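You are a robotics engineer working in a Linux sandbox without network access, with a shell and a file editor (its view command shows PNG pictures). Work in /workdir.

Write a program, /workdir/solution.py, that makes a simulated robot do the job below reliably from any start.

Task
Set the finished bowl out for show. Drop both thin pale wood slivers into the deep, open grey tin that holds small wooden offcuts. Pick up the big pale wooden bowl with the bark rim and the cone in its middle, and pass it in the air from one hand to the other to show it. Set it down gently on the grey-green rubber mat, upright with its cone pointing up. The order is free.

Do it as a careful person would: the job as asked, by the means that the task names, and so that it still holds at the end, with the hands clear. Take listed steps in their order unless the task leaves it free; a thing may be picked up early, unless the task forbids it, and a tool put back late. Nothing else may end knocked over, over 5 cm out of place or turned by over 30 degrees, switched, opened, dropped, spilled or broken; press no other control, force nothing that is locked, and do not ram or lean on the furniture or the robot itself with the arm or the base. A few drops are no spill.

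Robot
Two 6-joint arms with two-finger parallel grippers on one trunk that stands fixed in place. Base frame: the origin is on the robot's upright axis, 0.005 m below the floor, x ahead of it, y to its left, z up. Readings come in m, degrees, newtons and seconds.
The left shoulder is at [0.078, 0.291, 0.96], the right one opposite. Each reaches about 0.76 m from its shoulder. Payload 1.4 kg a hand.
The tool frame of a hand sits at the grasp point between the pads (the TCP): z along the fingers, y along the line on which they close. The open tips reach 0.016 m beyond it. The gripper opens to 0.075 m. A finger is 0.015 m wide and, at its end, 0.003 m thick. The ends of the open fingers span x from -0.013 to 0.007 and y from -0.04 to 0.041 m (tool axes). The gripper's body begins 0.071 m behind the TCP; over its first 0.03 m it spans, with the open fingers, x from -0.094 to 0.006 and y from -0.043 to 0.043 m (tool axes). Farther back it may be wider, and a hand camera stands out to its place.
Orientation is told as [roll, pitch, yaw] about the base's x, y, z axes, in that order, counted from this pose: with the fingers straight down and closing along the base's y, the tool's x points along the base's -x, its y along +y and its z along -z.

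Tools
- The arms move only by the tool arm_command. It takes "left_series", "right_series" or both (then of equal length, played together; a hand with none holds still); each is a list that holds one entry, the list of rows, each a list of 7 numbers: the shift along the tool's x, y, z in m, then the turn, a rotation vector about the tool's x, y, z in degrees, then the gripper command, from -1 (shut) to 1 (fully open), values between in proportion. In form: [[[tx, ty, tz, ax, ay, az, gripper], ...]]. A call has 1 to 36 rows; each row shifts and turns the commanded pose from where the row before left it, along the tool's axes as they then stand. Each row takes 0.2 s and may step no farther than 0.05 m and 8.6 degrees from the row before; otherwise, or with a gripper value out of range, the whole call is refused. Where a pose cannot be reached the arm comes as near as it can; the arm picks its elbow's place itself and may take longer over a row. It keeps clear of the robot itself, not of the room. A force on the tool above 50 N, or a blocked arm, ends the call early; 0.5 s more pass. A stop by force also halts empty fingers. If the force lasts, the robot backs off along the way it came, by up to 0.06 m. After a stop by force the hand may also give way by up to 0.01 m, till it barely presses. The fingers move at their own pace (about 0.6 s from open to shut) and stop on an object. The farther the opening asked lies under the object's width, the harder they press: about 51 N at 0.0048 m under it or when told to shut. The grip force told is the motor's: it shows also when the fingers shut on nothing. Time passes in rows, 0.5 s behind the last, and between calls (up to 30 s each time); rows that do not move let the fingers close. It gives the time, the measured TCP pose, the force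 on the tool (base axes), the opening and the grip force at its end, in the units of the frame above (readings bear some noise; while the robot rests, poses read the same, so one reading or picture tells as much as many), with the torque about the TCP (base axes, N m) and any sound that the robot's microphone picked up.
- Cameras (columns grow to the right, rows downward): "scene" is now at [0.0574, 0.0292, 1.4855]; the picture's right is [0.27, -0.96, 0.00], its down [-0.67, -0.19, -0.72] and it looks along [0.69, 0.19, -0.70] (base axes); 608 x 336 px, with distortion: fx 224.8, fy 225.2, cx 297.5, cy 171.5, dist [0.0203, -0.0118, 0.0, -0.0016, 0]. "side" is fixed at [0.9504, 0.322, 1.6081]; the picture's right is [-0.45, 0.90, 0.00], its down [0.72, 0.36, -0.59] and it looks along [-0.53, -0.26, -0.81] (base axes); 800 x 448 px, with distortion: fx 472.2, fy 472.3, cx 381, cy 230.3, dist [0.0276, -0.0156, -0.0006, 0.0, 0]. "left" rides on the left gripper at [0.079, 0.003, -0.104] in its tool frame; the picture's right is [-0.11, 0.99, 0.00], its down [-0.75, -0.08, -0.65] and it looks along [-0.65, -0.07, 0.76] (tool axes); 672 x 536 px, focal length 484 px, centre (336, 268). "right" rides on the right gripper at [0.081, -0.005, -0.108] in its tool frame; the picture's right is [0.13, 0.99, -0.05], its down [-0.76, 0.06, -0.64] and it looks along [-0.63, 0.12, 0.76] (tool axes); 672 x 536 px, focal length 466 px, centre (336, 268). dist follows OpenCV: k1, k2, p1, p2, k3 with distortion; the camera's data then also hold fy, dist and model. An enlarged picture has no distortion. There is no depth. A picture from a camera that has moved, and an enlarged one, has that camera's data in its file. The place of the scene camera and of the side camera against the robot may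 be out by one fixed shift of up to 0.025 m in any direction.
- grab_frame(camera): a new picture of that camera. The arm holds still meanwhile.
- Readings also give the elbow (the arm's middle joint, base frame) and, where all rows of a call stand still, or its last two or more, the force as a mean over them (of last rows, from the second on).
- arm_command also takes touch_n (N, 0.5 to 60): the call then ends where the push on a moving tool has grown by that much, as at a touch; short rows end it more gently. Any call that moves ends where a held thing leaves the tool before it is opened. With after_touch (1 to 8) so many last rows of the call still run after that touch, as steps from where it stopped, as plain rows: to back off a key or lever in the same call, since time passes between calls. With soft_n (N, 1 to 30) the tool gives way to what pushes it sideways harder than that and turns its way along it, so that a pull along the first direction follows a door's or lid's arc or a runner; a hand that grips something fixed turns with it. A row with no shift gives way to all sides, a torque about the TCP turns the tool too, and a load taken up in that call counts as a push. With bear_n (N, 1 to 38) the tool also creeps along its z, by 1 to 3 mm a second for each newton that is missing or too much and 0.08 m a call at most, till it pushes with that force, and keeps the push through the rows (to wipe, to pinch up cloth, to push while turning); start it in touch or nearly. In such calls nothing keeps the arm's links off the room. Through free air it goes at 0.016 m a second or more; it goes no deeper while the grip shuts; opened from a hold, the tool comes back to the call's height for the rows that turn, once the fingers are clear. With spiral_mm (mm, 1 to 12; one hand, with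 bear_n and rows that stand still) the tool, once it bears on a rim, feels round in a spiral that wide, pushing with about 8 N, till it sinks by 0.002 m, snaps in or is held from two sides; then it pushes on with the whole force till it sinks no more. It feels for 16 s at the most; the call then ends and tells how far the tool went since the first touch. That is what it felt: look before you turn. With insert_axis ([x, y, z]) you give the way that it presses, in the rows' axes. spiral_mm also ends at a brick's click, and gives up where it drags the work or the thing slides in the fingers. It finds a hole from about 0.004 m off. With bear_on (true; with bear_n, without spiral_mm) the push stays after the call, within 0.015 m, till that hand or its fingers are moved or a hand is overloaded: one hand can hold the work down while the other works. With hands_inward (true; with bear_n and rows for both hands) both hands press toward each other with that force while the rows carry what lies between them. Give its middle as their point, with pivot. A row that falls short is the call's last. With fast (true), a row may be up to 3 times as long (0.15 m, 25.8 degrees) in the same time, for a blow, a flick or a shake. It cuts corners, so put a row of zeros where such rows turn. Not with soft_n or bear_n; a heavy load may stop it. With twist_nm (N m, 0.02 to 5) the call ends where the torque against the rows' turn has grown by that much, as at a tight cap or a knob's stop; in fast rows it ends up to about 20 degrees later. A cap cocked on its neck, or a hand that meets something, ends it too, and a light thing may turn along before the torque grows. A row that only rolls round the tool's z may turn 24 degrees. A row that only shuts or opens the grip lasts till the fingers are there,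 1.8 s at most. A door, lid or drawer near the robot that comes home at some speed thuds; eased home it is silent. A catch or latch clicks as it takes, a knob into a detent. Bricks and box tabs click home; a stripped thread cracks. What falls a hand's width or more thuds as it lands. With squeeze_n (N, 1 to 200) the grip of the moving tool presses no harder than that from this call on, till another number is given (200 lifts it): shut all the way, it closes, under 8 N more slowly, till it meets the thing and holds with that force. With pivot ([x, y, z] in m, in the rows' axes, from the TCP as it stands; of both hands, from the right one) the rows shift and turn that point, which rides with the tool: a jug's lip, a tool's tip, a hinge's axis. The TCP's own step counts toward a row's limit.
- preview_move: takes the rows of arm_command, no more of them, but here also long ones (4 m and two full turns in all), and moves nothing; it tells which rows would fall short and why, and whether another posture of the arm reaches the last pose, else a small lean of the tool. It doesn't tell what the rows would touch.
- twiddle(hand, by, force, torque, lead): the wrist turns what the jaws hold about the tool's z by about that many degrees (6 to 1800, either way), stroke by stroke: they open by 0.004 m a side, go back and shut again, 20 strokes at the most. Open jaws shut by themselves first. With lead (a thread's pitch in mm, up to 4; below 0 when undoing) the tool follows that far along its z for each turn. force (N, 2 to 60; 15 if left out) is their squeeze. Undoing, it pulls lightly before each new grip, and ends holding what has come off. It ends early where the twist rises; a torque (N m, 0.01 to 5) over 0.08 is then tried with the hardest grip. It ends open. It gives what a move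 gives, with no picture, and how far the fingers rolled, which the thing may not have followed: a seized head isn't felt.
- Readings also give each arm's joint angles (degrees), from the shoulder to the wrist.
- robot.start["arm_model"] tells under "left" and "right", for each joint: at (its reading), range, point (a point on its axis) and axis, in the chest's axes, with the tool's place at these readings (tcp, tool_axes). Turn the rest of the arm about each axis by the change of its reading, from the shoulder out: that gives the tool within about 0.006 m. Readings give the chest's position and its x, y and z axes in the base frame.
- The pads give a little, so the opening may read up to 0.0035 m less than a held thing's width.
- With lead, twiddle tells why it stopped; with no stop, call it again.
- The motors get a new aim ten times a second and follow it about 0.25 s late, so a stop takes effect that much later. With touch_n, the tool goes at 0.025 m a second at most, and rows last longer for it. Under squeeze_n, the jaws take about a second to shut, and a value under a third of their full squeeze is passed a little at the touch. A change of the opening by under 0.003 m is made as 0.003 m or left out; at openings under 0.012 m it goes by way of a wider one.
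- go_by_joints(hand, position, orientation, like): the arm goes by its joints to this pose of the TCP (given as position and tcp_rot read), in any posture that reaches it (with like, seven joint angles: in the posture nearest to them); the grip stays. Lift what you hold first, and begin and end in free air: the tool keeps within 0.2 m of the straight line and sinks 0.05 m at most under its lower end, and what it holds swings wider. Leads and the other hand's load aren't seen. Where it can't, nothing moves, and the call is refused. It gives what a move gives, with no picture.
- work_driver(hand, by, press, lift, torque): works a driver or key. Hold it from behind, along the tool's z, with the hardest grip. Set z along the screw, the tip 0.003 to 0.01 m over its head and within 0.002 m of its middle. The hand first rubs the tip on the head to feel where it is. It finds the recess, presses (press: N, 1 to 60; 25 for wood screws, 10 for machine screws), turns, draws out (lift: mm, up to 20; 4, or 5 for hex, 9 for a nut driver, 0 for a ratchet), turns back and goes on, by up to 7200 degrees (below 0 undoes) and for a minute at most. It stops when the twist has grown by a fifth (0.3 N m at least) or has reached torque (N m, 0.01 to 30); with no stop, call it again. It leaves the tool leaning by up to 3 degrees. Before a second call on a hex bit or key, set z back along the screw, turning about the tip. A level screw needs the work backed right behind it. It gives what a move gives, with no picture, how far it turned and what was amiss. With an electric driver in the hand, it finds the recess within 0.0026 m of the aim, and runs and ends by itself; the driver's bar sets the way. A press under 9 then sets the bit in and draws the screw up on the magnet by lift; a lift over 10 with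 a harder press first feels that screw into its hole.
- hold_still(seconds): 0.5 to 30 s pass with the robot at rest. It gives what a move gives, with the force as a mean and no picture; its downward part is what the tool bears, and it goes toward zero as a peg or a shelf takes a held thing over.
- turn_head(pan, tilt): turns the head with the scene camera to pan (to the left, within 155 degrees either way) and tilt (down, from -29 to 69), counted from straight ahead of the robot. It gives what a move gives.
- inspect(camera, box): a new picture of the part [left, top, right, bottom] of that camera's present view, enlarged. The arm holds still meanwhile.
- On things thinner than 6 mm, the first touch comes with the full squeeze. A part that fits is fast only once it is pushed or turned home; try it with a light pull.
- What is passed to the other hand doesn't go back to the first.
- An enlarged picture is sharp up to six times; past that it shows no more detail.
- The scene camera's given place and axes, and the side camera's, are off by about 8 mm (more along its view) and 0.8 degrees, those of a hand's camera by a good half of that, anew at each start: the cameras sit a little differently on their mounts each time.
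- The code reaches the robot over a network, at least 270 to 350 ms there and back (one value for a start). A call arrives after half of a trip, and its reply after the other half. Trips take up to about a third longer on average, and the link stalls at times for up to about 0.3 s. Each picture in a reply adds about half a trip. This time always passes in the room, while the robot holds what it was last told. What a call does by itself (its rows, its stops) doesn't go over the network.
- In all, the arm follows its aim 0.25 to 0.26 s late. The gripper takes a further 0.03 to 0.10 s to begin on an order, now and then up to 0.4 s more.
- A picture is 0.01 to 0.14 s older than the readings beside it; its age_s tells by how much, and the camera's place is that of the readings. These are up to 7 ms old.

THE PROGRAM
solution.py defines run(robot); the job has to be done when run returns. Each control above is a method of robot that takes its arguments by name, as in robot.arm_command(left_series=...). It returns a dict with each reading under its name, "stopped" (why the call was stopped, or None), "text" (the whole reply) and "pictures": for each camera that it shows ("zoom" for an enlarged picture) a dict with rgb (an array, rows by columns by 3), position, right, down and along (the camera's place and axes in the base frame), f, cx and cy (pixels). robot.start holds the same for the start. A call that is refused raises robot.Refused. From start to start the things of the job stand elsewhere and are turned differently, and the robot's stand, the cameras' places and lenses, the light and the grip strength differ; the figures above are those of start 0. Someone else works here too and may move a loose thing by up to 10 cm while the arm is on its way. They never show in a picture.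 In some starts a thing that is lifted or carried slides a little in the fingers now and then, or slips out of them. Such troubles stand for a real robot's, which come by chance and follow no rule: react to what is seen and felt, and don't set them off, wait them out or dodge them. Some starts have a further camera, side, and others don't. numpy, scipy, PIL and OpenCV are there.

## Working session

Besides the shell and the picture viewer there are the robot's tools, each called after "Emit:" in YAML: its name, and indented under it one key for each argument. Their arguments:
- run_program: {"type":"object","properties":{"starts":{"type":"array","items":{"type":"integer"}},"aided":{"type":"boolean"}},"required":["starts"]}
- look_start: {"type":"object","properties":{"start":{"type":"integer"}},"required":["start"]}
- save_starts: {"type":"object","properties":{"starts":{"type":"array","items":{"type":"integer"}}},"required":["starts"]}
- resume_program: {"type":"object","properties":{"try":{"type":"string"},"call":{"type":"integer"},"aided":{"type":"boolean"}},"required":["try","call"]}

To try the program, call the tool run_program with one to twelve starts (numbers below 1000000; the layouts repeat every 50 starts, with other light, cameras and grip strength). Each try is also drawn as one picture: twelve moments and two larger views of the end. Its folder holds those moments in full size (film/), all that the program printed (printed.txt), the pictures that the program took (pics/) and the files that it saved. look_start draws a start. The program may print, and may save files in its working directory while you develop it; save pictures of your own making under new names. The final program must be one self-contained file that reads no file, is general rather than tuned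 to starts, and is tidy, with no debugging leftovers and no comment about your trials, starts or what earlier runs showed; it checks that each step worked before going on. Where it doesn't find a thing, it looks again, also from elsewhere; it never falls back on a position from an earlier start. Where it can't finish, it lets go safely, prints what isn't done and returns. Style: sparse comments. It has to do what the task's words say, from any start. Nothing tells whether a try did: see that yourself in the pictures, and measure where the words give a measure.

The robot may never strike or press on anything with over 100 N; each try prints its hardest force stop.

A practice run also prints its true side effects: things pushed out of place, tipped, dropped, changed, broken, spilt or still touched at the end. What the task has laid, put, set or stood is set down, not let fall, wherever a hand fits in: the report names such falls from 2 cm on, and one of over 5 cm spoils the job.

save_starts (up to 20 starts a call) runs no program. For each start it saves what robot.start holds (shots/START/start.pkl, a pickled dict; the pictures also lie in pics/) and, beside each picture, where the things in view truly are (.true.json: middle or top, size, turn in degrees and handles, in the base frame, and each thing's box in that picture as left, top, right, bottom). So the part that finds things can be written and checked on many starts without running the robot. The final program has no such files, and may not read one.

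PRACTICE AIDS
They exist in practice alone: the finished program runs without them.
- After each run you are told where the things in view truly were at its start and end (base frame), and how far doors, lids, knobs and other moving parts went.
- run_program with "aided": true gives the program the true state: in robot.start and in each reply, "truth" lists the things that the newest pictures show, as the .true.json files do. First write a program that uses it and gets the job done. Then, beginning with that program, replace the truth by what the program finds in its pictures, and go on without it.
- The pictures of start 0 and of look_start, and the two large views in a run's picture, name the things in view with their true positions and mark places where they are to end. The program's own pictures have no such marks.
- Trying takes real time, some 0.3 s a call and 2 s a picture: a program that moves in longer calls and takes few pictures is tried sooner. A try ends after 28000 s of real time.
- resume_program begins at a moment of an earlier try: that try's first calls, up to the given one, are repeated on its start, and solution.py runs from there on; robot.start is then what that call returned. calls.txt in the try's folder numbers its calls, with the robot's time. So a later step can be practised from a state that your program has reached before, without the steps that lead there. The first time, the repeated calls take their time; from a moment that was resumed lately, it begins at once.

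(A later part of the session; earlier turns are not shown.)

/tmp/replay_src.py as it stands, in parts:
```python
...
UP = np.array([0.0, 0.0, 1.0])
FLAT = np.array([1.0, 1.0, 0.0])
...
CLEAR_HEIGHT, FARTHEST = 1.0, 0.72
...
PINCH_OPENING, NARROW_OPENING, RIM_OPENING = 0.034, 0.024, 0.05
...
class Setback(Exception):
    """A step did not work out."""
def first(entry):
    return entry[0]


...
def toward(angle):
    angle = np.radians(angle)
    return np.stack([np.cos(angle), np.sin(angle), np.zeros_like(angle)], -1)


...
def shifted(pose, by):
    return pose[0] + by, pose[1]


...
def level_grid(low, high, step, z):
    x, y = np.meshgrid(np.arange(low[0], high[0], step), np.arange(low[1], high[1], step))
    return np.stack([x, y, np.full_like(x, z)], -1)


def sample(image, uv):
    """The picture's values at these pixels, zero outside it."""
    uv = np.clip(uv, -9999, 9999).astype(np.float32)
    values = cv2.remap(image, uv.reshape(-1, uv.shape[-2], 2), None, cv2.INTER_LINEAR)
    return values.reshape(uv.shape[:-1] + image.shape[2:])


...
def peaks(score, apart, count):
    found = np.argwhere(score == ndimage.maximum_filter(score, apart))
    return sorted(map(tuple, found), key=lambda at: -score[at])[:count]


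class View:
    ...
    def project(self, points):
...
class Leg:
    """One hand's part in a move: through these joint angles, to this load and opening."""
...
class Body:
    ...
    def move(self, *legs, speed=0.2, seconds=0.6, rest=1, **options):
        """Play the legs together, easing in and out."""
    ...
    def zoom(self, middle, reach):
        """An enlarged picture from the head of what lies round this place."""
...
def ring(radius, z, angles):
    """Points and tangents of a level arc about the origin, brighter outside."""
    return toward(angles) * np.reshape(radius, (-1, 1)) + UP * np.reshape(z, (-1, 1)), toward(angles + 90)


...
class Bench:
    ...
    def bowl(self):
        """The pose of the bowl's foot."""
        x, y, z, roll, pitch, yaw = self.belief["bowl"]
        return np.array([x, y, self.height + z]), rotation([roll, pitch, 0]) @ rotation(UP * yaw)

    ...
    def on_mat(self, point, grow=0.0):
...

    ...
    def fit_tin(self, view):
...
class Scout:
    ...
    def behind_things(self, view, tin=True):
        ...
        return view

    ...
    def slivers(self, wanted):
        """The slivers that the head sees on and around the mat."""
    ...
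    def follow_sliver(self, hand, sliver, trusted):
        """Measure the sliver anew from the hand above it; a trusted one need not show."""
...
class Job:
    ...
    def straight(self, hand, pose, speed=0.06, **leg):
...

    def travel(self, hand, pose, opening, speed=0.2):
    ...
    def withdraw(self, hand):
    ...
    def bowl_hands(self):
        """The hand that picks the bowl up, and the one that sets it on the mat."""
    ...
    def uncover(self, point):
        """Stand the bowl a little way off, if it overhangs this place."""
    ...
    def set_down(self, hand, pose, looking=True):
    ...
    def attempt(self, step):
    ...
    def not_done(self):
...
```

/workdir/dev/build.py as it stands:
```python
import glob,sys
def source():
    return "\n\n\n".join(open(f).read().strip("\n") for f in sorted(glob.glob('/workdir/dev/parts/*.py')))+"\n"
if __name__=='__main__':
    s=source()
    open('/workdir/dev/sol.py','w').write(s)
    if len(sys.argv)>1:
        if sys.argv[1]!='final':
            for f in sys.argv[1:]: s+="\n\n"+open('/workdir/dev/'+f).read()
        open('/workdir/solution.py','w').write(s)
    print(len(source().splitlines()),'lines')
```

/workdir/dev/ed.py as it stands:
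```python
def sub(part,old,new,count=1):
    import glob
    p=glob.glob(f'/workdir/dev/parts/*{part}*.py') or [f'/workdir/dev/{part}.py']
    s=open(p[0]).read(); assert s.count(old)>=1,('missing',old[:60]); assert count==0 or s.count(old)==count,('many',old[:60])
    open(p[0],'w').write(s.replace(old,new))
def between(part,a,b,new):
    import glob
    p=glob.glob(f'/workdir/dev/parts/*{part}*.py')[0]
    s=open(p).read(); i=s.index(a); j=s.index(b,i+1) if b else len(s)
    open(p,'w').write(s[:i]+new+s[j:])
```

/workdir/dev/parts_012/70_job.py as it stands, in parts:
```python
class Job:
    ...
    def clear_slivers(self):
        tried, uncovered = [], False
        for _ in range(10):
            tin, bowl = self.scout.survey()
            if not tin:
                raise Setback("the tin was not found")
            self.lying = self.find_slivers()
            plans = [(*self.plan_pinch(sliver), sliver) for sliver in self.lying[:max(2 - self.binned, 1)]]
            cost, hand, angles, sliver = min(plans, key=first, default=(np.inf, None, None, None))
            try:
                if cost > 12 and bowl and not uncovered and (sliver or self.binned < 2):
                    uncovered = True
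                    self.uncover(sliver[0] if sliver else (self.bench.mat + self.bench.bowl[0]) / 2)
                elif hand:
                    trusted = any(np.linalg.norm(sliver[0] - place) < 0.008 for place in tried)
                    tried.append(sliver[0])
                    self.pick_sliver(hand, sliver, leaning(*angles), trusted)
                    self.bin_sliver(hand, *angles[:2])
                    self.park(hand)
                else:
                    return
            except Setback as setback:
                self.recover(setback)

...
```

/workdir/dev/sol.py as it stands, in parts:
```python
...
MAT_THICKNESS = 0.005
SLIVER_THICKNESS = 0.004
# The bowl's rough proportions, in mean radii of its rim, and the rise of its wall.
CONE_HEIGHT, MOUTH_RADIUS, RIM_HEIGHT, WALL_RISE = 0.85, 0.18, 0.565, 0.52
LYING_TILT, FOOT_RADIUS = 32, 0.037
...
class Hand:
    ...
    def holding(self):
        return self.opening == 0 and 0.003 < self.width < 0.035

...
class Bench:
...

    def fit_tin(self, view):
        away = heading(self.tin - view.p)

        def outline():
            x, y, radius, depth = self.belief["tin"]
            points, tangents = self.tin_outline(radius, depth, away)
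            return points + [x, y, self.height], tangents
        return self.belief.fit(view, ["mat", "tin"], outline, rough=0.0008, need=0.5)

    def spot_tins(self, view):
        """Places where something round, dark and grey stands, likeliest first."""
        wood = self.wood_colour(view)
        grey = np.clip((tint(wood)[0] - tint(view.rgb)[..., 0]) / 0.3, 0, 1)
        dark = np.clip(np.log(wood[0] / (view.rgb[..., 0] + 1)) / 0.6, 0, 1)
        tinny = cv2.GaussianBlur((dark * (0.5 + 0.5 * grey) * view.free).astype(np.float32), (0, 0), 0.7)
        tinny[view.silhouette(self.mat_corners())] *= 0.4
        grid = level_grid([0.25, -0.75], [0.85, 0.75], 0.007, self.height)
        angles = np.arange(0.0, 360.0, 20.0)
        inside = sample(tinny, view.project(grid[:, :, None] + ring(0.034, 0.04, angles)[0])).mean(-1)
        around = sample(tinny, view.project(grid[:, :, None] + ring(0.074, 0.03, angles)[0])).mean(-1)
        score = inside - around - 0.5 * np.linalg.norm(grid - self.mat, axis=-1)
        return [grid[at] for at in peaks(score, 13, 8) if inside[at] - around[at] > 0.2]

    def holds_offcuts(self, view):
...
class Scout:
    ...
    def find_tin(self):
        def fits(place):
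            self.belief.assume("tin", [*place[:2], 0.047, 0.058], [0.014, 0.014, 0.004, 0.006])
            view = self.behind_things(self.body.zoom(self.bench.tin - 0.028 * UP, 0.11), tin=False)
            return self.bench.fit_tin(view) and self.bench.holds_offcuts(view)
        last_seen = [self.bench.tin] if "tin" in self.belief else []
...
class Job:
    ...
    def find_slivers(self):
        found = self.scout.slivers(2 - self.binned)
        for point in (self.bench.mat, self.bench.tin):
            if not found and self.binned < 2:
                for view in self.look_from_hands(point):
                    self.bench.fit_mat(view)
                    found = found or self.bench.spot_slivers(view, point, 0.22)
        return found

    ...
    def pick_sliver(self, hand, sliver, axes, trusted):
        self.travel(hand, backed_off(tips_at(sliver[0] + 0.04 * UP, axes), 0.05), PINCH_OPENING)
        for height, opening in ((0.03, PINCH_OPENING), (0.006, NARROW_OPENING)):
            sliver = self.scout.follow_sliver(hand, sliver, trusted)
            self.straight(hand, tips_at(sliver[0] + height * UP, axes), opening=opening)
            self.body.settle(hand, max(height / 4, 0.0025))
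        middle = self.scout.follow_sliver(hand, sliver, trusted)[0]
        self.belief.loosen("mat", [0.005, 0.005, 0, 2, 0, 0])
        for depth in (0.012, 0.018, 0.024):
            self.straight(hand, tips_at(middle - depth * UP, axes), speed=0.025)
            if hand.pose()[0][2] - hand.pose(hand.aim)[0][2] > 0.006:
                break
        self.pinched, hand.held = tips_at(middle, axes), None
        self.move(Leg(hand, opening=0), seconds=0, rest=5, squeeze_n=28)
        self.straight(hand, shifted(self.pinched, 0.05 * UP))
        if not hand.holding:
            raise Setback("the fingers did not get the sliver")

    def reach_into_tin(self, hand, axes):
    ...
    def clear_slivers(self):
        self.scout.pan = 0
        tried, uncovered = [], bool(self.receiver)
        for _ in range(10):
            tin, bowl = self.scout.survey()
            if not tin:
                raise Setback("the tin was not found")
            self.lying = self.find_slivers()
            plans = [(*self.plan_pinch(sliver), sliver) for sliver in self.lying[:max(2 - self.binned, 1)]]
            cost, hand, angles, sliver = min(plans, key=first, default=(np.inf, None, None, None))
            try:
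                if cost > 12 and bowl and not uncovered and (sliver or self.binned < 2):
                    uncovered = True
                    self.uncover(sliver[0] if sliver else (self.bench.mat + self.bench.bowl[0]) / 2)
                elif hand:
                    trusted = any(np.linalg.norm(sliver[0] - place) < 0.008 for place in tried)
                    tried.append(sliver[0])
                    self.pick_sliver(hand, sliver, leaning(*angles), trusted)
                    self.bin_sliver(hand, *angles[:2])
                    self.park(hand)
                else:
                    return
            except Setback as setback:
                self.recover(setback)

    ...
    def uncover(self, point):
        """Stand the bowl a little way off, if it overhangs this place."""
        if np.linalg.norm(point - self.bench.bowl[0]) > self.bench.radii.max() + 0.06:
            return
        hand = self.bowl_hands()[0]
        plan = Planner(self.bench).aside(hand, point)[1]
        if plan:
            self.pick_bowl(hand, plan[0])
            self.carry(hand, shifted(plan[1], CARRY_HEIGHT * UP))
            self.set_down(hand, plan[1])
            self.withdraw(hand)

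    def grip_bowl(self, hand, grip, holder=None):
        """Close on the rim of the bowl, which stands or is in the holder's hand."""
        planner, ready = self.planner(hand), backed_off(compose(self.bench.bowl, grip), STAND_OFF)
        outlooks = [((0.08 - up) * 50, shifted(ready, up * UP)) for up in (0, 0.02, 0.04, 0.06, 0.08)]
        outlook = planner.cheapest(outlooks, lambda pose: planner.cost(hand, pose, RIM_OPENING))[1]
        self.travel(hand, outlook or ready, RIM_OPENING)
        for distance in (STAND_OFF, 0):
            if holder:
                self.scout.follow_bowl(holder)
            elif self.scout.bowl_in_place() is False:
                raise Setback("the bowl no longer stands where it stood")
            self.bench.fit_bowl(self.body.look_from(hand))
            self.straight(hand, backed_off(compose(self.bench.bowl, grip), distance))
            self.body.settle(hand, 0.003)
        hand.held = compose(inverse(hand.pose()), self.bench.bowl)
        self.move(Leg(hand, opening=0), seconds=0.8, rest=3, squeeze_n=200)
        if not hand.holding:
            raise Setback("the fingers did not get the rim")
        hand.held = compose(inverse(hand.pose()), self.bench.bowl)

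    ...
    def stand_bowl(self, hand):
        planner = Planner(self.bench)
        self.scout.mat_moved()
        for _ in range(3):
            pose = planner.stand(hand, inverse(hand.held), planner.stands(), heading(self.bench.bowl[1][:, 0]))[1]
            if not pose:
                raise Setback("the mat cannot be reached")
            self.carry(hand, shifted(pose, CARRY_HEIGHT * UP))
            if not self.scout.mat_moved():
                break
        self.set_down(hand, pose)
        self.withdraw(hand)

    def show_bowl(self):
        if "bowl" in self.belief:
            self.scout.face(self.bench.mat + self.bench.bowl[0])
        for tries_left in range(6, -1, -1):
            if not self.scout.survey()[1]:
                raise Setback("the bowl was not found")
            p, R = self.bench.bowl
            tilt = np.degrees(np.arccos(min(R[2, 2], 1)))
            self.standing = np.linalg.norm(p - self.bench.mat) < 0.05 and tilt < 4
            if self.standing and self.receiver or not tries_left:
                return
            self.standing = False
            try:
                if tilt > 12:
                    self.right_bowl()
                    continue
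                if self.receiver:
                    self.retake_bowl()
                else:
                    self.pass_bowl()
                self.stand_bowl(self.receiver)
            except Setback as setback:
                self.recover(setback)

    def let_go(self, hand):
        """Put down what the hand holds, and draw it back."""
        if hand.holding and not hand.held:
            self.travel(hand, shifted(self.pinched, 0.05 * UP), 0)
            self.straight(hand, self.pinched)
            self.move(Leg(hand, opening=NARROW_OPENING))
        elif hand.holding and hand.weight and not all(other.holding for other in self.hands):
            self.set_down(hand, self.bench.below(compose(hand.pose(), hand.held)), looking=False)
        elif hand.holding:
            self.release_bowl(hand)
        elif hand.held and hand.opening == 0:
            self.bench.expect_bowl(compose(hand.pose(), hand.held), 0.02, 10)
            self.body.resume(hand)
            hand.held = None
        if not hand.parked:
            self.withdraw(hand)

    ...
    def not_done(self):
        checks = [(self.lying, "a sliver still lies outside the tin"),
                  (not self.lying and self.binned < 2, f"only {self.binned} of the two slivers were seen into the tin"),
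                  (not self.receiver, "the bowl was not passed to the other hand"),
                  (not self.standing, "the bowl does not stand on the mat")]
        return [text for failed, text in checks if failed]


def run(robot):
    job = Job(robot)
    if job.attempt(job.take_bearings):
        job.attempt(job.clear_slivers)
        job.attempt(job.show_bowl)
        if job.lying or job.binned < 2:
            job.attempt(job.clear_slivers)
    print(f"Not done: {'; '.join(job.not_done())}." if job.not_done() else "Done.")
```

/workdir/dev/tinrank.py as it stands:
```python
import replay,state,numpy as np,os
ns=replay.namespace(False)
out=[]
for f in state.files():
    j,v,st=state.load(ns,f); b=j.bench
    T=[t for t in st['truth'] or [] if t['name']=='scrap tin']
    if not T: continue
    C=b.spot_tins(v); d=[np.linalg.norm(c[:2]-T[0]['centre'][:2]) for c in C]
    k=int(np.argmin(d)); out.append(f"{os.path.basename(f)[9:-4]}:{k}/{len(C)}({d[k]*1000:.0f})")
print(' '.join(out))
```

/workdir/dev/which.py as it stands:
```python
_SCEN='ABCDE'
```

```bash
cd /workdir/dev; cat > /tmp/e.py <<'E'
from ed import *
sub('30_arm','0.003 < self.width < 0.035','0.0006 < self.width < 0.035')
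sub('40_bench','def fit_tin(self, view):','def fit_tin(self, view, need=0.5):')
sub('40_bench','rough=0.0008, need=0.5)','rough=0.0008, need=need)')
sub('40_bench','''        """Places where something round, dark and grey stands, likeliest first."""''','''        """Places where something with a round, dark and grey mouth stands, likeliest first."""''')
sub('40_bench','''        grid = level_grid([0.25, -0.75], [0.85, 0.75], 0.007, self.height)
        angles = np.arange(0.0, 360.0, 20.0)
        inside = sample(tinny, view.project(grid[:, :, None] + ring(0.034, 0.04, angles)[0])).mean(-1)
        around = sample(tinny, view.project(grid[:, :, None] + ring(0.074, 0.03, angles)[0])).mean(-1)
        score = inside - around - 0.5 * np.linalg.norm(grid - self.mat, axis=-1)
        return [grid[at] for at in peaks(score, 13, 8) if inside[at] - around[at] > 0.2]
''','''        grid = level_grid([0.25, -0.75], [FARTHEST, 0.75], 0.007, self.height + TIN_DEPTH)
        circles = [grid[:, :, None] + size * TIN_RADIUS * toward(self.ANGLES[::10]) for size in (0.77, 1.28)]
        inside, around = np.sort(sample(tinny, view.project(circles)))
        contrast = inside[..., :13].mean(-1) - around[..., :14].mean(-1)
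        score = contrast - 0.5 * np.linalg.norm((grid - self.mat) * FLAT, axis=-1)
        return [grid[at] for at in peaks(score, 13, 6) if contrast[at] > 0.2]
''')
sub('10_head','SLIVER_THICKNESS = 0.004\n','SLIVER_THICKNESS = 0.004\nTIN_RADIUS, TIN_DEPTH = 0.047, 0.058\n')
sub('50_scout','''[*place[:2], 0.047, 0.058], [0.014, 0.014, 0.004, 0.006])
            view = self.behind_things(self.body.zoom(self.bench.tin - 0.028 * UP, 0.11), tin=False)
            return self.bench.fit_tin(view) and''','''[*place[:2], TIN_RADIUS, TIN_DEPTH], [0.014, 0.014, 0.004, 0.006])
            view = self.behind_things(self.body.zoom(self.bench.tin - TIN_DEPTH / 2 * UP, 0.11), tin=False)
            return self.bench.fit_tin(view, need=0.72) and''')
sub('70_job','''        found = self.scout.slivers(2 - self.binned)
        for point in (self.bench.mat, self.bench.tin):
            if not found and self.binned < 2:
''','''        found = self.scout.slivers(2 - self.binned)
        if self.binned >= 2:
            return [sliver for sliver in found if self.bench.on_mat(sliver[0])]
        for point in (self.bench.mat, self.bench.tin):
            if not found:
''')
sub('70_job','middle = self.scout.follow_sliver(hand, sliver, trusted)[0]','middle = self.scout.follow_sliver(hand, sliver, trusted=True)[0]')
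sub('70_job','''        self.straight(hand, shifted(self.pinched, 0.05 * UP))
        if not hand.holding:
            raise Setback("the fingers did not get the sliver")
''','''        if hand.holding:
            self.straight(hand, shifted(self.pinched, 0.05 * UP))
        if not hand.holding:
            self.move(Leg(hand, opening=NARROW_OPENING))
            raise Setback("the fingers did not get the sliver")
''')
sub('70_job','tried, uncovered = [], bool(self.receiver)','tried, uncovered = [], False')
sub('70_job','''            try:
                if cost > 12 and bowl and not uncovered and (sliver or self.binned < 2):
                    uncovered = True
                    self.uncover(sliver[0] if sliver else (self.bench.mat + self.bench.bowl[0]) / 2)
                elif hand:
                    trusted = any(np.linalg.norm(sliver[0] - place) < 0.008 for place in tried)
                    tried.append(sliver[0])
''','''            if not sliver and (self.binned >= 2 or not bowl):
                return
            place = sliver[0] if sliver else (self.bench.mat + self.bench.bowl[0]) / 2
            covered = bowl and np.linalg.norm(place - self.bench.bowl[0]) < self.bench.radii.max() + 0.06
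            try:
                if covered and cost > 6 and not uncovered:
                    uncovered = True
                    self.uncover(place)
                elif cost < (9 if covered else 20):
                    trusted = any(np.linalg.norm(place - earlier) < 0.008 for earlier in tried)
                    tried.append(place)
''')
sub('70_job','''        """Stand the bowl a little way off, if it overhangs this place."""
        if np.linalg.norm(point - self.bench.bowl[0]) > self.bench.radii.max() + 0.06:
            return
        hand = self.bowl_hands()[0]
''','''        """Stand the bowl a little way off from this place."""
        hand = self.receiver or self.bowl_hands()[0]
''')
sub('70_job','''        self.travel(hand, outlook or ready, RIM_OPENING)
''','''        self.standing = False
        self.travel(hand, outlook or ready, RIM_OPENING)
''')
sub('70_job','''        self.set_down(hand, pose)
        self.withdraw(hand)

    def show_bowl''','''        self.set_down(hand, pose)
        self.standing = True
        self.withdraw(hand)

    def show_bowl''')
sub('70_job','''            self.standing = np.linalg.norm(p - self.bench.mat) < 0.05 and tilt < 4
            if self.standing and self.receiver or not tries_left:
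                return
            self.standing = False
''','''            self.standing = self.standing and np.linalg.norm(p - self.bench.mat) < 0.05 and tilt < 4
            if self.standing or not tries_left:
                return
''')
sub('70_job','''        job.attempt(job.clear_slivers)
        job.attempt(job.show_bowl)
        if job.lying or job.binned < 2:
            job.attempt(job.clear_slivers)
''','''        for step in (job.clear_slivers, job.show_bowl) * 2:
            if job.not_done():
                job.attempt(step)
''')
sub('70_job','"the bowl does not stand on the mat"','"the bowl was not set down on the mat"')
E
PYTHONPATH=. python /tmp/e.py; python tinrank.py; echo "_SCEN='AB'" > which.py; python build.py dbg.py which.py scen.py
```

```text
5:0/5(14) 5:0/5(14) 6:0/5(7) 7:0/5(17) 8:0/4(19) 9:0/5(11) 10:0/5(4) 11:0/5(19) 12:0/5(18) 13:0/6(6) 14:0/5(17) 15:0/6(8) 16:0/5(14) 17:0/6(20) 18:0/6(6) 19:0/6(11) 20:0/6(21) 21:0/5(10) 22:0/5(9) 23:0/5(15) 24:0/5(7) 25:0/6(23) 26:0/6(11) 27:0/5(14) 28:0/6(18) 29:0/5(6) 30:0/6(20) 31:0/5(7) 35:0/6(8) 36:0/5(9) 37:0/5(14) 39:0/5(4)
1675 lines
```

Emit:
run_program:
  starts: [24,27,29,32,33,34,38]
  aided: true

```text
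start 24: the program ran to its end; ended at 324 s after 170 calls; force stops 0; side effects: none; picture: runs/018_start24/film.png
truly, at the start (base frame, m): wood sliver middle [0.495, 0.044, 0.772], turned -1.0 degrees; scrap tin middle [0.48, -0.235, 0.792], turned 146.0 degrees; wood sliver middle [0.49, -0.041, 0.772], turned -1.0 degrees; volcano bowl middle [0.509, 0.332, 0.823], turned -107.0 degrees; rubber mat top [0.521, 0.005, 0.77], turned -3.0 degrees; parted off stub middle [0.464, -0.224, 0.779], turned 146.0 degrees; parted off stub middle [0.478, -0.255, 0.78], turned 146.0 degrees; parted off stub middle [0.497, -0.227, 0.782], turned 146.0 degrees; rubber mat middle [0.521, 0.005, 0.768], turned -1.0 degrees
truly, at the end (base frame, m): wood sliver middle [0.475, -0.24, 0.771], turned -2.0 degrees; scrap tin middle [0.48, -0.235, 0.792], turned 146.0 degrees; wood sliver middle [0.467, -0.25, 0.775], turned 60.0 degrees; volcano bowl middle [0.517, 0.003, 0.827], turned 163.0 degrees; rubber mat top [0.522, 0.007, 0.77], turned -3.0 degrees
truly, parts that move: bench cupboard door turns from 0 (shut) to 100 (open) degrees: 0 at the start, 0 to 0 on the way, 0 at the end; top drawer slides from 0 (shut) to 340 (open) mm: 0 at the start, 0 to 0 on the way, 0 at the end; second drawer slides from 0 (shut) to 340 (open) mm: 0 at the start, 0 to 0 on the way, 0 at the end
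Setback: the sliver was lost on the way.
Done.

start 27: the program ran to its end; ended at 869 s after 551 calls; force stops 0; side effects: scrap tin was pushed out of place; scrap tin hangs over the edge; picture: runs/018_start27/film.png
truly, at the start (base frame, m): wood sliver middle [0.477, -0.103, 0.863], turned 5.0 degrees; scrap tin middle [0.554, -0.434, 0.886], turned -13.0 degrees; wood sliver middle [0.483, -0.199, 0.863], turned 5.0 degrees; volcano bowl middle [0.446, 0.177, 0.921], turned 96.0 degrees; rubber mat top [0.512, -0.144, 0.861], turned 3.0 degrees; parted off stub middle [0.547, -0.412, 0.874], turned -13.0 degrees; rubber mat middle [0.512, -0.144, 0.858], turned 5.0 degrees; parted off stub middle [0.539, -0.45, 0.874], turned -13.0 degrees; parted off stub middle [0.576, -0.439, 0.872], turned -13.0 degrees; felt wax applicator middle [0.694, -0.278, 0.876], turned -63.0 degrees; polish cap middle [0.528, 0.489, 0.969], turned -152.0 degrees; polish can middle [0.528, 0.489, 0.909], turned -152.0 degrees; mount board show card middle [0.76, -0.392, 0.856], turned -81.0 degrees; oil applicator middle [0.779, -0.198, 0.876], turned -15.0 degrees; top drawer middle [0.536, 0.526, 0.716], slid to 0.0 (shut 0.0, open 0.387)
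truly, at the end (base frame, m): wood sliver middle [0.607, -0.467, 0.864], turned -23.0 degrees; scrap tin middle [0.619, -0.465, 0.886], turned 11.0 degrees; wood sliver middle [0.582, -0.371, 0.857], turned -27.0 degrees; volcano bowl middle [0.512, -0.138, 0.926], turned -9.0 degrees; rubber mat top [0.513, -0.136, 0.861], turned 3.0 degrees; polish cap middle [0.528, 0.489, 0.969], turned -152.0 degrees; polish can middle [0.528, 0.489, 0.909], turned -152.0 degrees
truly, parts that move: top drawer slides from 0 (shut) to 387 (open) mm: 0 at the start, 0 to 0 on the way, 0 at the end
Setback: the sliver no longer lies where it lay.
Setback: the sliver was lost on the way.
Setback: the sliver no longer lies where it lay.
Setback: the sliver no longer lies where it lay.
Setback: the fingers did not get the sliver.
Setback: the sliver no longer lies where it lay.
Setback: the tin was not reached.
Not done: only 1 of the two slivers were seen into the tin.

start 29: the program ran to its end; ended at 348 s after 190 calls; force stops 0; side effects: none; picture: runs/018_start29/film.png
truly, at the start (base frame, m): wood sliver middle [0.568, -0.066, 0.789], turned 0.0 degrees; scrap tin middle [0.509, -0.296, 0.81], turned 48.0 degrees; wood sliver middle [0.565, -0.153, 0.789], turned 0.0 degrees; volcano bowl middle [0.66, 0.189, 0.841], turned 84.0 degrees; rubber mat top [0.596, -0.106, 0.787], turned -2.0 degrees; parted off stub middle [0.489, -0.292, 0.799], turned 48.0 degrees; parted off stub middle [0.523, -0.281, 0.797], turned 48.0 degrees; parted off stub middle [0.516, -0.315, 0.8], turned 48.0 degrees; glue bottle middle [0.574, 0.446, 0.861], turned 23.0 degrees; rubber mat middle [0.596, -0.106, 0.785], turned 0.0 degrees; polish cap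 middle [0.681, 0.487, 0.887], turned 161.0 degrees
truly, at the end (base frame, m): wood sliver middle [0.509, -0.3, 0.791], turned 22.0 degrees; scrap tin middle [0.509, -0.296, 0.81], turned 48.0 degrees; wood sliver middle [0.519, -0.297, 0.795], turned -38.0 degrees; volcano bowl middle [0.575, -0.107, 0.846], turned -67.0 degrees; rubber mat top [0.596, -0.105, 0.787], turned -2.0 degrees
truly, parts that move: bench cupboard door turns from 0 (shut) to 100 (open) degrees: 0 at the start, 0 to 0 on the way, 0 at the end; top drawer slides from 0 (shut) to 349 (open) mm: 0 at the start, 0 to 0 on the way, 0 at the end
Setback: the sliver was lost on the way.
Setback: the sliver no longer lies where it lay.
Done.

start 32: the program ran to its end; ended at 326 s after 173 calls; force stops 0; side effects: none; picture: runs/018_start32/film.png
truly, at the start (base frame, m): wood sliver middle [0.448, 0.111, 0.771], turned 0.0 degrees; scrap tin middle [0.447, -0.175, 0.792], turned 133.0 degrees; wood sliver middle [0.444, 0.024, 0.771], turned 0.0 degrees; volcano bowl middle [0.503, 0.346, 0.823], turned -167.0 degrees; rubber mat top [0.475, 0.071, 0.769], turned -2.0 degrees; parted off stub middle [0.433, -0.16, 0.778], turned 133.0 degrees; parted off stub middle [0.441, -0.195, 0.781], turned 133.0 degrees; rubber mat middle [0.475, 0.071, 0.767], turned 0.0 degrees; lid middle [0.545, -0.339, 1.004], turned -156.0 degrees; deionised water bottle middle [0.545, -0.339, 0.888], turned -156.0 degrees
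truly, at the end (base frame, m): wood sliver middle [0.438, -0.176, 0.77], turned 38.0 degrees; scrap tin middle [0.447, -0.175, 0.792], turned 133.0 degrees; wood sliver middle [0.453, -0.179, 0.772], turned -77.0 degrees; volcano bowl middle [0.471, 0.065, 0.828], turned 164.0 degrees; rubber mat top [0.476, 0.072, 0.769], turned -2.0 degrees; lid middle [0.545, -0.339, 1.004], turned -156.0 degrees
truly, parts that move: bench cupboard door turns from 0 (shut) to 100 (open) degrees: 0 at the start, 0 to 0 on the way, 0 at the end; top drawer slides from 0 (shut) to 347 (open) mm: 0 at the start, 0 to 0 on the way, 0 at the end; second drawer slides from 0 (shut) to 347 (open) mm: 0 at the start, 0 to 0 on the way, 0 at the end; direction switch turns from 0 (shut) to 50 (open) degrees: 50 at the start, 50 to 50 on the way, 50 at the end; third drawer slides from 0 (shut) to 347 (open) mm: 0 at the start, 0 to 0 on the way, 0 at the end
Setback: the sliver was lost on the way.
Done.

start 33: the program ran to its end; ended at 374 s after 214 calls; force stops 0; side effects: none; picture: runs/018_start33/film.png
truly, at the start (base frame, m): wood sliver middle [0.403, -0.026, 0.787], turned 6.0 degrees; scrap tin middle [0.432, -0.245, 0.808], turned 5.0 degrees; wood sliver middle [0.409, -0.114, 0.787], turned 6.0 degrees; volcano bowl middle [0.433, 0.236, 0.839], turned -83.0 degrees; rubber mat top [0.435, -0.063, 0.785], turned 4.0 degrees; rubber mat middle [0.435, -0.063, 0.782], turned 6.0 degrees; parted off stub middle [0.423, -0.264, 0.797], turned 5.0 degrees; felt wax applicator middle [0.606, -0.199, 0.799], turned 4.0 degrees; oil applicator middle [0.623, -0.106, 0.799], turned 28.0 degrees
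truly, at the end (base frame, m): wood sliver middle [0.43, -0.24, 0.786], turned 35.0 degrees; scrap tin middle [0.432, -0.245, 0.808], turned 5.0 degrees; wood sliver middle [0.438, -0.256, 0.788], turned -80.0 degrees; volcano bowl middle [0.441, -0.061, 0.844], turned -128.0 degrees; rubber mat top [0.437, -0.061, 0.785], turned 4.0 degrees; lid middle [0.419, 0.546, 0.919], turned 170.0 degrees; penetrating oil can middle [0.419, 0.546, 0.853], turned 170.0 degrees; parted off stub middle [0.423, -0.264, 0.797], turned 4.0 degrees
truly, parts that move: bench cupboard door turns from 0 (shut) to 100 (open) degrees: 0 at the start, 0 to 0 on the way, 0 at the end; top drawer slides from 0 (shut) to 351 (open) mm: 0 at the start, 0 to 0 on the way, 0 at the end; second drawer slides from 0 (shut) to 351 (open) mm: 0 at the start, 0 to 0 on the way, 0 at the end
Setback: the sliver no longer lies where it lay.
Setback: the sliver was lost on the way.
Setback: the sliver no longer lies where it lay.
Setback: the sliver no longer lies where it lay.
Done.

start 34: the program ran to its end; ended at 327 s after 170 calls; force stops 0; side effects: none; picture: runs/018_start34/film.png
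truly, at the start (base frame, m): wood sliver middle [0.464, 0.078, 0.763], turned 3.0 degrees; scrap tin middle [0.482, -0.196, 0.784], turned -64.0 degrees; wood sliver middle [0.466, -0.006, 0.763], turned 3.0 degrees; volcano bowl middle [0.454, 0.335, 0.814], turned 97.0 degrees; rubber mat top [0.493, 0.041, 0.762], turned 1.0 degrees; rubber mat middle [0.493, 0.041, 0.759], turned 3.0 degrees; parted off stub middle [0.462, -0.194, 0.774], turned -64.0 degrees; parted off stub middle [0.493, -0.179, 0.772], turned -64.0 degrees; oil applicator middle [0.632, -0.157, 0.775], turned 71.0 degrees
truly, at the end (base frame, m): wood sliver middle [0.49, -0.197, 0.762], turned 31.0 degrees; scrap tin middle [0.482, -0.196, 0.784], turned -64.0 degrees; wood sliver middle [0.492, -0.203, 0.769], turned -180.0 degrees; volcano bowl middle [0.491, 0.04, 0.819], turned 83.0 degrees; rubber mat top [0.494, 0.042, 0.762], turned 1.0 degrees; lid middle [0.51, 0.634, 0.902], turned 106.0 degrees
truly, parts that move: bench cupboard door turns from 0 (shut) to 100 (open) degrees: 0 at the start, 0 to 0 on the way, 0 at the end; top drawer slides from 0 (shut) to 339 (open) mm: 0 at the start, 0 to 0 on the way, 0 at the end; second drawer slides from 0 (shut) to 339 (open) mm: 0 at the start, 0 to 0 on the way, 0 at the end
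Setback: the sliver was lost on the way.
Done.

start 38: the program ran to its end; ended at 324 s after 181 calls; force stops 0; side effects: none; picture: runs/018_start38/film.png
truly, at the start (base frame, m): wood sliver middle [0.44, -0.059, 0.861], turned -2.0 degrees; scrap tin middle [0.56, -0.29, 0.883], turned -121.0 degrees; wood sliver middle [0.433, -0.154, 0.861], turned -2.0 degrees; volcano bowl middle [0.47, 0.204, 0.918], turned -85.0 degrees; rubber mat top [0.468, -0.104, 0.859], turned -4.0 degrees; parted off stub middle [0.548, -0.309, 0.869], turned -121.0 degrees; parted off stub middle [0.549, -0.271, 0.873], turned -121.0 degrees; parted off stub middle [0.581, -0.291, 0.87], turned -121.0 degrees; rubber mat middle [0.468, -0.104, 0.856], turned -2.0 degrees; lid middle [0.545, 0.498, 1.016], turned -55.0 degrees; penetrating oil can middle [0.545, 0.498, 0.94], turned -55.0 degrees; oil applicator middle [0.725, -0.322, 0.873], turned 65.0 degrees; felt wax applicator middle [0.704, -0.447, 0.873], turned -59.0 degrees; mount board show card middle [0.681, -0.56, 0.854], turned -90.0 degrees; bench cupboard door middle [0.358, -0.231, 0.474], turned to 0.0 degrees (shut 0.0, open 100.0); wax lid middle [0.823, -0.362, 0.885], turned -40.0 degrees
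truly, at the end (base frame, m): wood sliver middle [0.553, -0.289, 0.863], turned 33.0 degrees; scrap tin middle [0.56, -0.29, 0.883], turned -121.0 degrees; wood sliver middle [0.539, -0.283, 0.867], turned -15.0 degrees; volcano bowl middle [0.464, -0.107, 0.923], turned -175.0 degrees; rubber mat top [0.468, -0.104, 0.859], turned -4.0 degrees; lid middle [0.545, 0.498, 1.016], turned -55.0 degrees; penetrating oil can middle [0.545, 0.498, 0.94], turned -55.0 degrees
truly, parts that move: bench cupboard door turns from 0 (shut) to 100 (open) degrees: 0 at the start, 0 to 0 on the way, 0 at the end; top drawer slides from 0 (shut) to 380 (open) mm: 0 at the start, 0 to 0 on the way, 0 at the end; second drawer slides from 0 (shut) to 380 (open) mm: 0 at the start, 0 to 0 on the way, 0 at the end
Setback: the sliver was lost on the way.
Setback: the sliver no longer lies where it lay.
Done.
```

```bash
cd /workdir/runs; grep -v -E "mv |let_go|fit bowl|fit mat scene|park|withdraw|survey|find_sl" 018_start27/out.txt | cut -c1-170 | sed -n 5,120p | uniq -f2 | cut -c1-150
```

```text
  8    20     fit mat left 0.69 err [26 -19 -23]
  8    20     fit mat right 1.00 err [12 -6 -7]
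  8    20 attempt (method)
  8    20   clear_slivers ()
 13    20       fit tin scene 0.97 err [11 -14]
 17    20       slivers scene [('[492 -206 859]', -176, 38, '[9 -7 -4]'), ('[486 -107 859]', -176, 59, '[9 -4 -4]')]
 17    20     plan_pinch -> (0.189,right,(4.08,20,0)) 0.3s
 17    20     plan_pinch -> (0.518,right,(4.44,15,0)) 0.1s
 17    20     pick_sliver (right,([0.492 -0.206 0.859],-176,0.0383),R(z4,x-176),False)
 17    20       travel (right,([0.472 -0.207 0.963],R(z4,x-176)),0.034)
 20    33       fit mat right 1.00 err [7 -3 -1]
 20    33       slivers right []
 20    33     recover (the sliver no longer lies where it lay)
 27    41       fit tin scene 0.95 err [7 -9]
 31    41       slivers scene [('[488 -204 863]', -176, 38, '[5 -5 -0]'), ('[482 -105 863]', -176, 61, '[5 -2 -0]')]
 31    41     plan_pinch -> (0.187,right,(3.84,20,0)) 0.3s
 31    41     plan_pinch -> (0.546,right,(4.26,15,0)) 0.1s
 31    41     pick_sliver (right,([0.488 -0.204 0.863],-176,0.0381),R(z4,x-176),True)
 31    41       travel (right,([0.468 -0.205 0.966],R(z4,x-176)),0.034)
 34    54       fit mat right 1.02 err [6 -3 -2]
 34    54       slivers right []
 36    57       fit mat right 1.00 err [6 -3 -1]
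 36    57       slivers right []
 39    62       fit mat right 1.00 err [5 -2 -0]
 39    62       slivers right [('[485 -203 865]', -176, 39, '[2 -4 2]')]
 42    71     NOTE SCENARIO A
 42    71     travel (right,([0.537 -0.378 0.952],R(z3,x-176)),0)
 45    79     bin_sliver (right,3.84,20)
 45    79       travel (right,([0.554 -0.440 0.977],R(z-16,x164)),0)
 46    82       reach_into_tin (right,R(z-16,x164))
 46    82     recover (the sliver was lost on the way)
 53    89       fit tin scene 0.97 err [5 -7]
 57    89       slivers scene [('[482 -103 864]', -176, 60, '[4 -3 1]')]
 58    89       slivers scene [('[482 -103 864]', -176, 60, '[4 -3 1]'), ('[544 -375 859]', -179, 40, '[2 -4 2]')]
 58    89     plan_pinch -> (0.82,right,(4.19,10,0)) 0.1s
 58    89     plan_pinch -> (7.16,right,(-28.8,40,0)) 0.6s
 58    89     pick_sliver (right,([0.482 -0.103 0.864],-176,0.0597),R(z4,x-176),False)
 58    89       travel (right,([0.474 -0.103 0.970],R(z4,x-176)),0.034)
 61   104       fit mat right 1.00 err [4 -3 -0]
 61   104       slivers right []
 61   104     recover (the sliver no longer lies where it lay)
 68   113       fit tin scene 0.99 err [4 -6]
 72   113       slivers scene [('[481 -103 864]', -176, 60, '[3 -3 1]')]
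 73   113       slivers scene [('[481 -103 864]', -176, 59, '[3 -3 1]'), ('[543 -375 859]', -178, 40, '[1 -4 2]')]
 73   113     plan_pinch -> (0.811,right,(4.49,10,0)) 0.1s
 73   113     plan_pinch -> (7.25,right,(-28,40,0)) 0.6s
 73   113     pick_sliver (right,([0.481 -0.103 0.864],-176,0.0592),R(z4,x-176),True)
 73   113       travel (right,([0.473 -0.104 0.970],R(z4,x-176)),0.034)
 76   127       fit mat right 1.00 err [4 -3 -0]
 76   127       slivers right []
 78   130       fit mat right 1.00 err [4 -3 -0]
 78   130       slivers right []
 81   135       fit mat right 0.95 err [4 -2 -1]
 81   135       slivers right [('[480 -103 864]', -175, 60, '[2 -3 1]')]
 84   144     NOTE SCENARIO B
 84   144     bin_sliver (right,4.49,10)
 84   144       travel (right,([0.557 -0.473 0.976],R(z-19,x161)),0)
 85   149       reach_into_tin (right,R(z-19,x161))
 86   149         fit tin right FAILED err [8 -40]
 92   154         fit tin scene 0.99 err [3 -6]
 94   154       travel (right,([0.553 -0.439 0.976],R(z-16,x164)),0)
 96   166       reach_into_tin (right,R(z-16,x164))
 97   166         fit tin right 0.88 err [3 -5]
100   171         fit tin right 0.97 err [1 -4]
109   184       fit tin scene 0.97 err [2 -4]
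113   184       slivers scene []
114   184       slivers scene [('[541 -373 859]', -178, 39, '[-1 -2 2]')]
114   184     plan_pinch -> (7.38,right,(-27.6,40,0)) 0.6s
114   184     pick_sliver (right,([0.541 -0.373 0.859],-178,0.0386),R(z-28,x152),False)
114   184       travel (right,([0.506 -0.354 0.952],R(z-28,x152)),0.034)
117   198       fit mat right FAILED err [3 -2 -1]
117   198       slivers right []
117   198     recover (the sliver no longer lies where it lay)
124   206       fit tin scene 0.98 err [2 -4]
128   206       slivers scene []
129   206       slivers scene [('[541 -373 859]', -178, 39, '[-1 -2 2]')]
129   206     plan_pinch -> (7.37,right,(-27.5,40,0)) 0.6s
129   206     pick_sliver (right,([0.541 -0.373 0.859],-178,0.0387),R(z-28,x152),True)
129   206       travel (right,([0.506 -0.354 0.951],R(z-28,x152)),0.034)
132   219       fit mat right FAILED err [3 -2 -1]
132   219       slivers right []
134   222       fit mat right FAILED err [3 -2 -1]
134   222       slivers right [('[543 -376 859]', -180, 36, '[1 -5 2]')]
137   227       fit mat right FAILED err [3 -2 -1]
137   227       slivers right [('[543 -377 859]', 179, 39, '[1 -6 2]')]
140   236     recover (the fingers did not get the sliver)
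147   244       fit tin scene 0.97 err [3 -5]
151   244       slivers scene []
152   244       look_from_hands ([0.516 -0.138 0.860])
156   262       fit mat left 1.00 err [3 -2 -2]
156   262       slivers left []
156   262       fit mat right 1.00 err [3 -2 -1]
156   262       slivers right []
156   262       look_from_hands ([0.558 -0.445 0.915])
160   275       fit mat left 1.00 err [4 -2 -1]
160   275       slivers left [('[705 -276 859]', -158, 40, '[131 113 2]')]
160   275       fit mat right 1.00 err [3 -2 -1]
160   275     plan_pinch -> (27,right,(11.7,45,-6)) 0.6s
160   275 attempt (method)
160   275   show_bowl ()
166   277       fit tin scene 0.97 err [2 -5]
168   277     pass_bowl ()
168   277       handover -> (0.997,(([-0.106 -0.039 0.061],R(z20,x110)),([0.485 0.019 0.927],R(z0,x-75)))) 0.6s
168   277       pick_bowl (left,([-0.106 -0.039 0.061],R(z20,x110)))
168   277         grip_bowl (left,([-0.106 -0.039 0.061],R(z20,x110)))
168   277           travel (left,([0.289 0.117 1.028],R(z20,x110)),0.05)
179   307         carry (left,([0.453 0.176 0.906],R(z0,x-0)),0.02)
181   312         carry (left,([0.453 0.176 0.906],R(z0,x-0)),0.09)
183   315       carry (left,([0.485 0.019 0.927],R(z0,x-75)),0.09)
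187   326       grip_bowl (right,([0.111 -0.041 0.063],R(z160,x-110)),left)
187   326         travel (right,([0.464 -0.164 1.086],R(z83,x174)),0.05)
191   334         fit fingers FAILED right
197   347       release_bowl (left)
203   367     stand_bowl (right)
```

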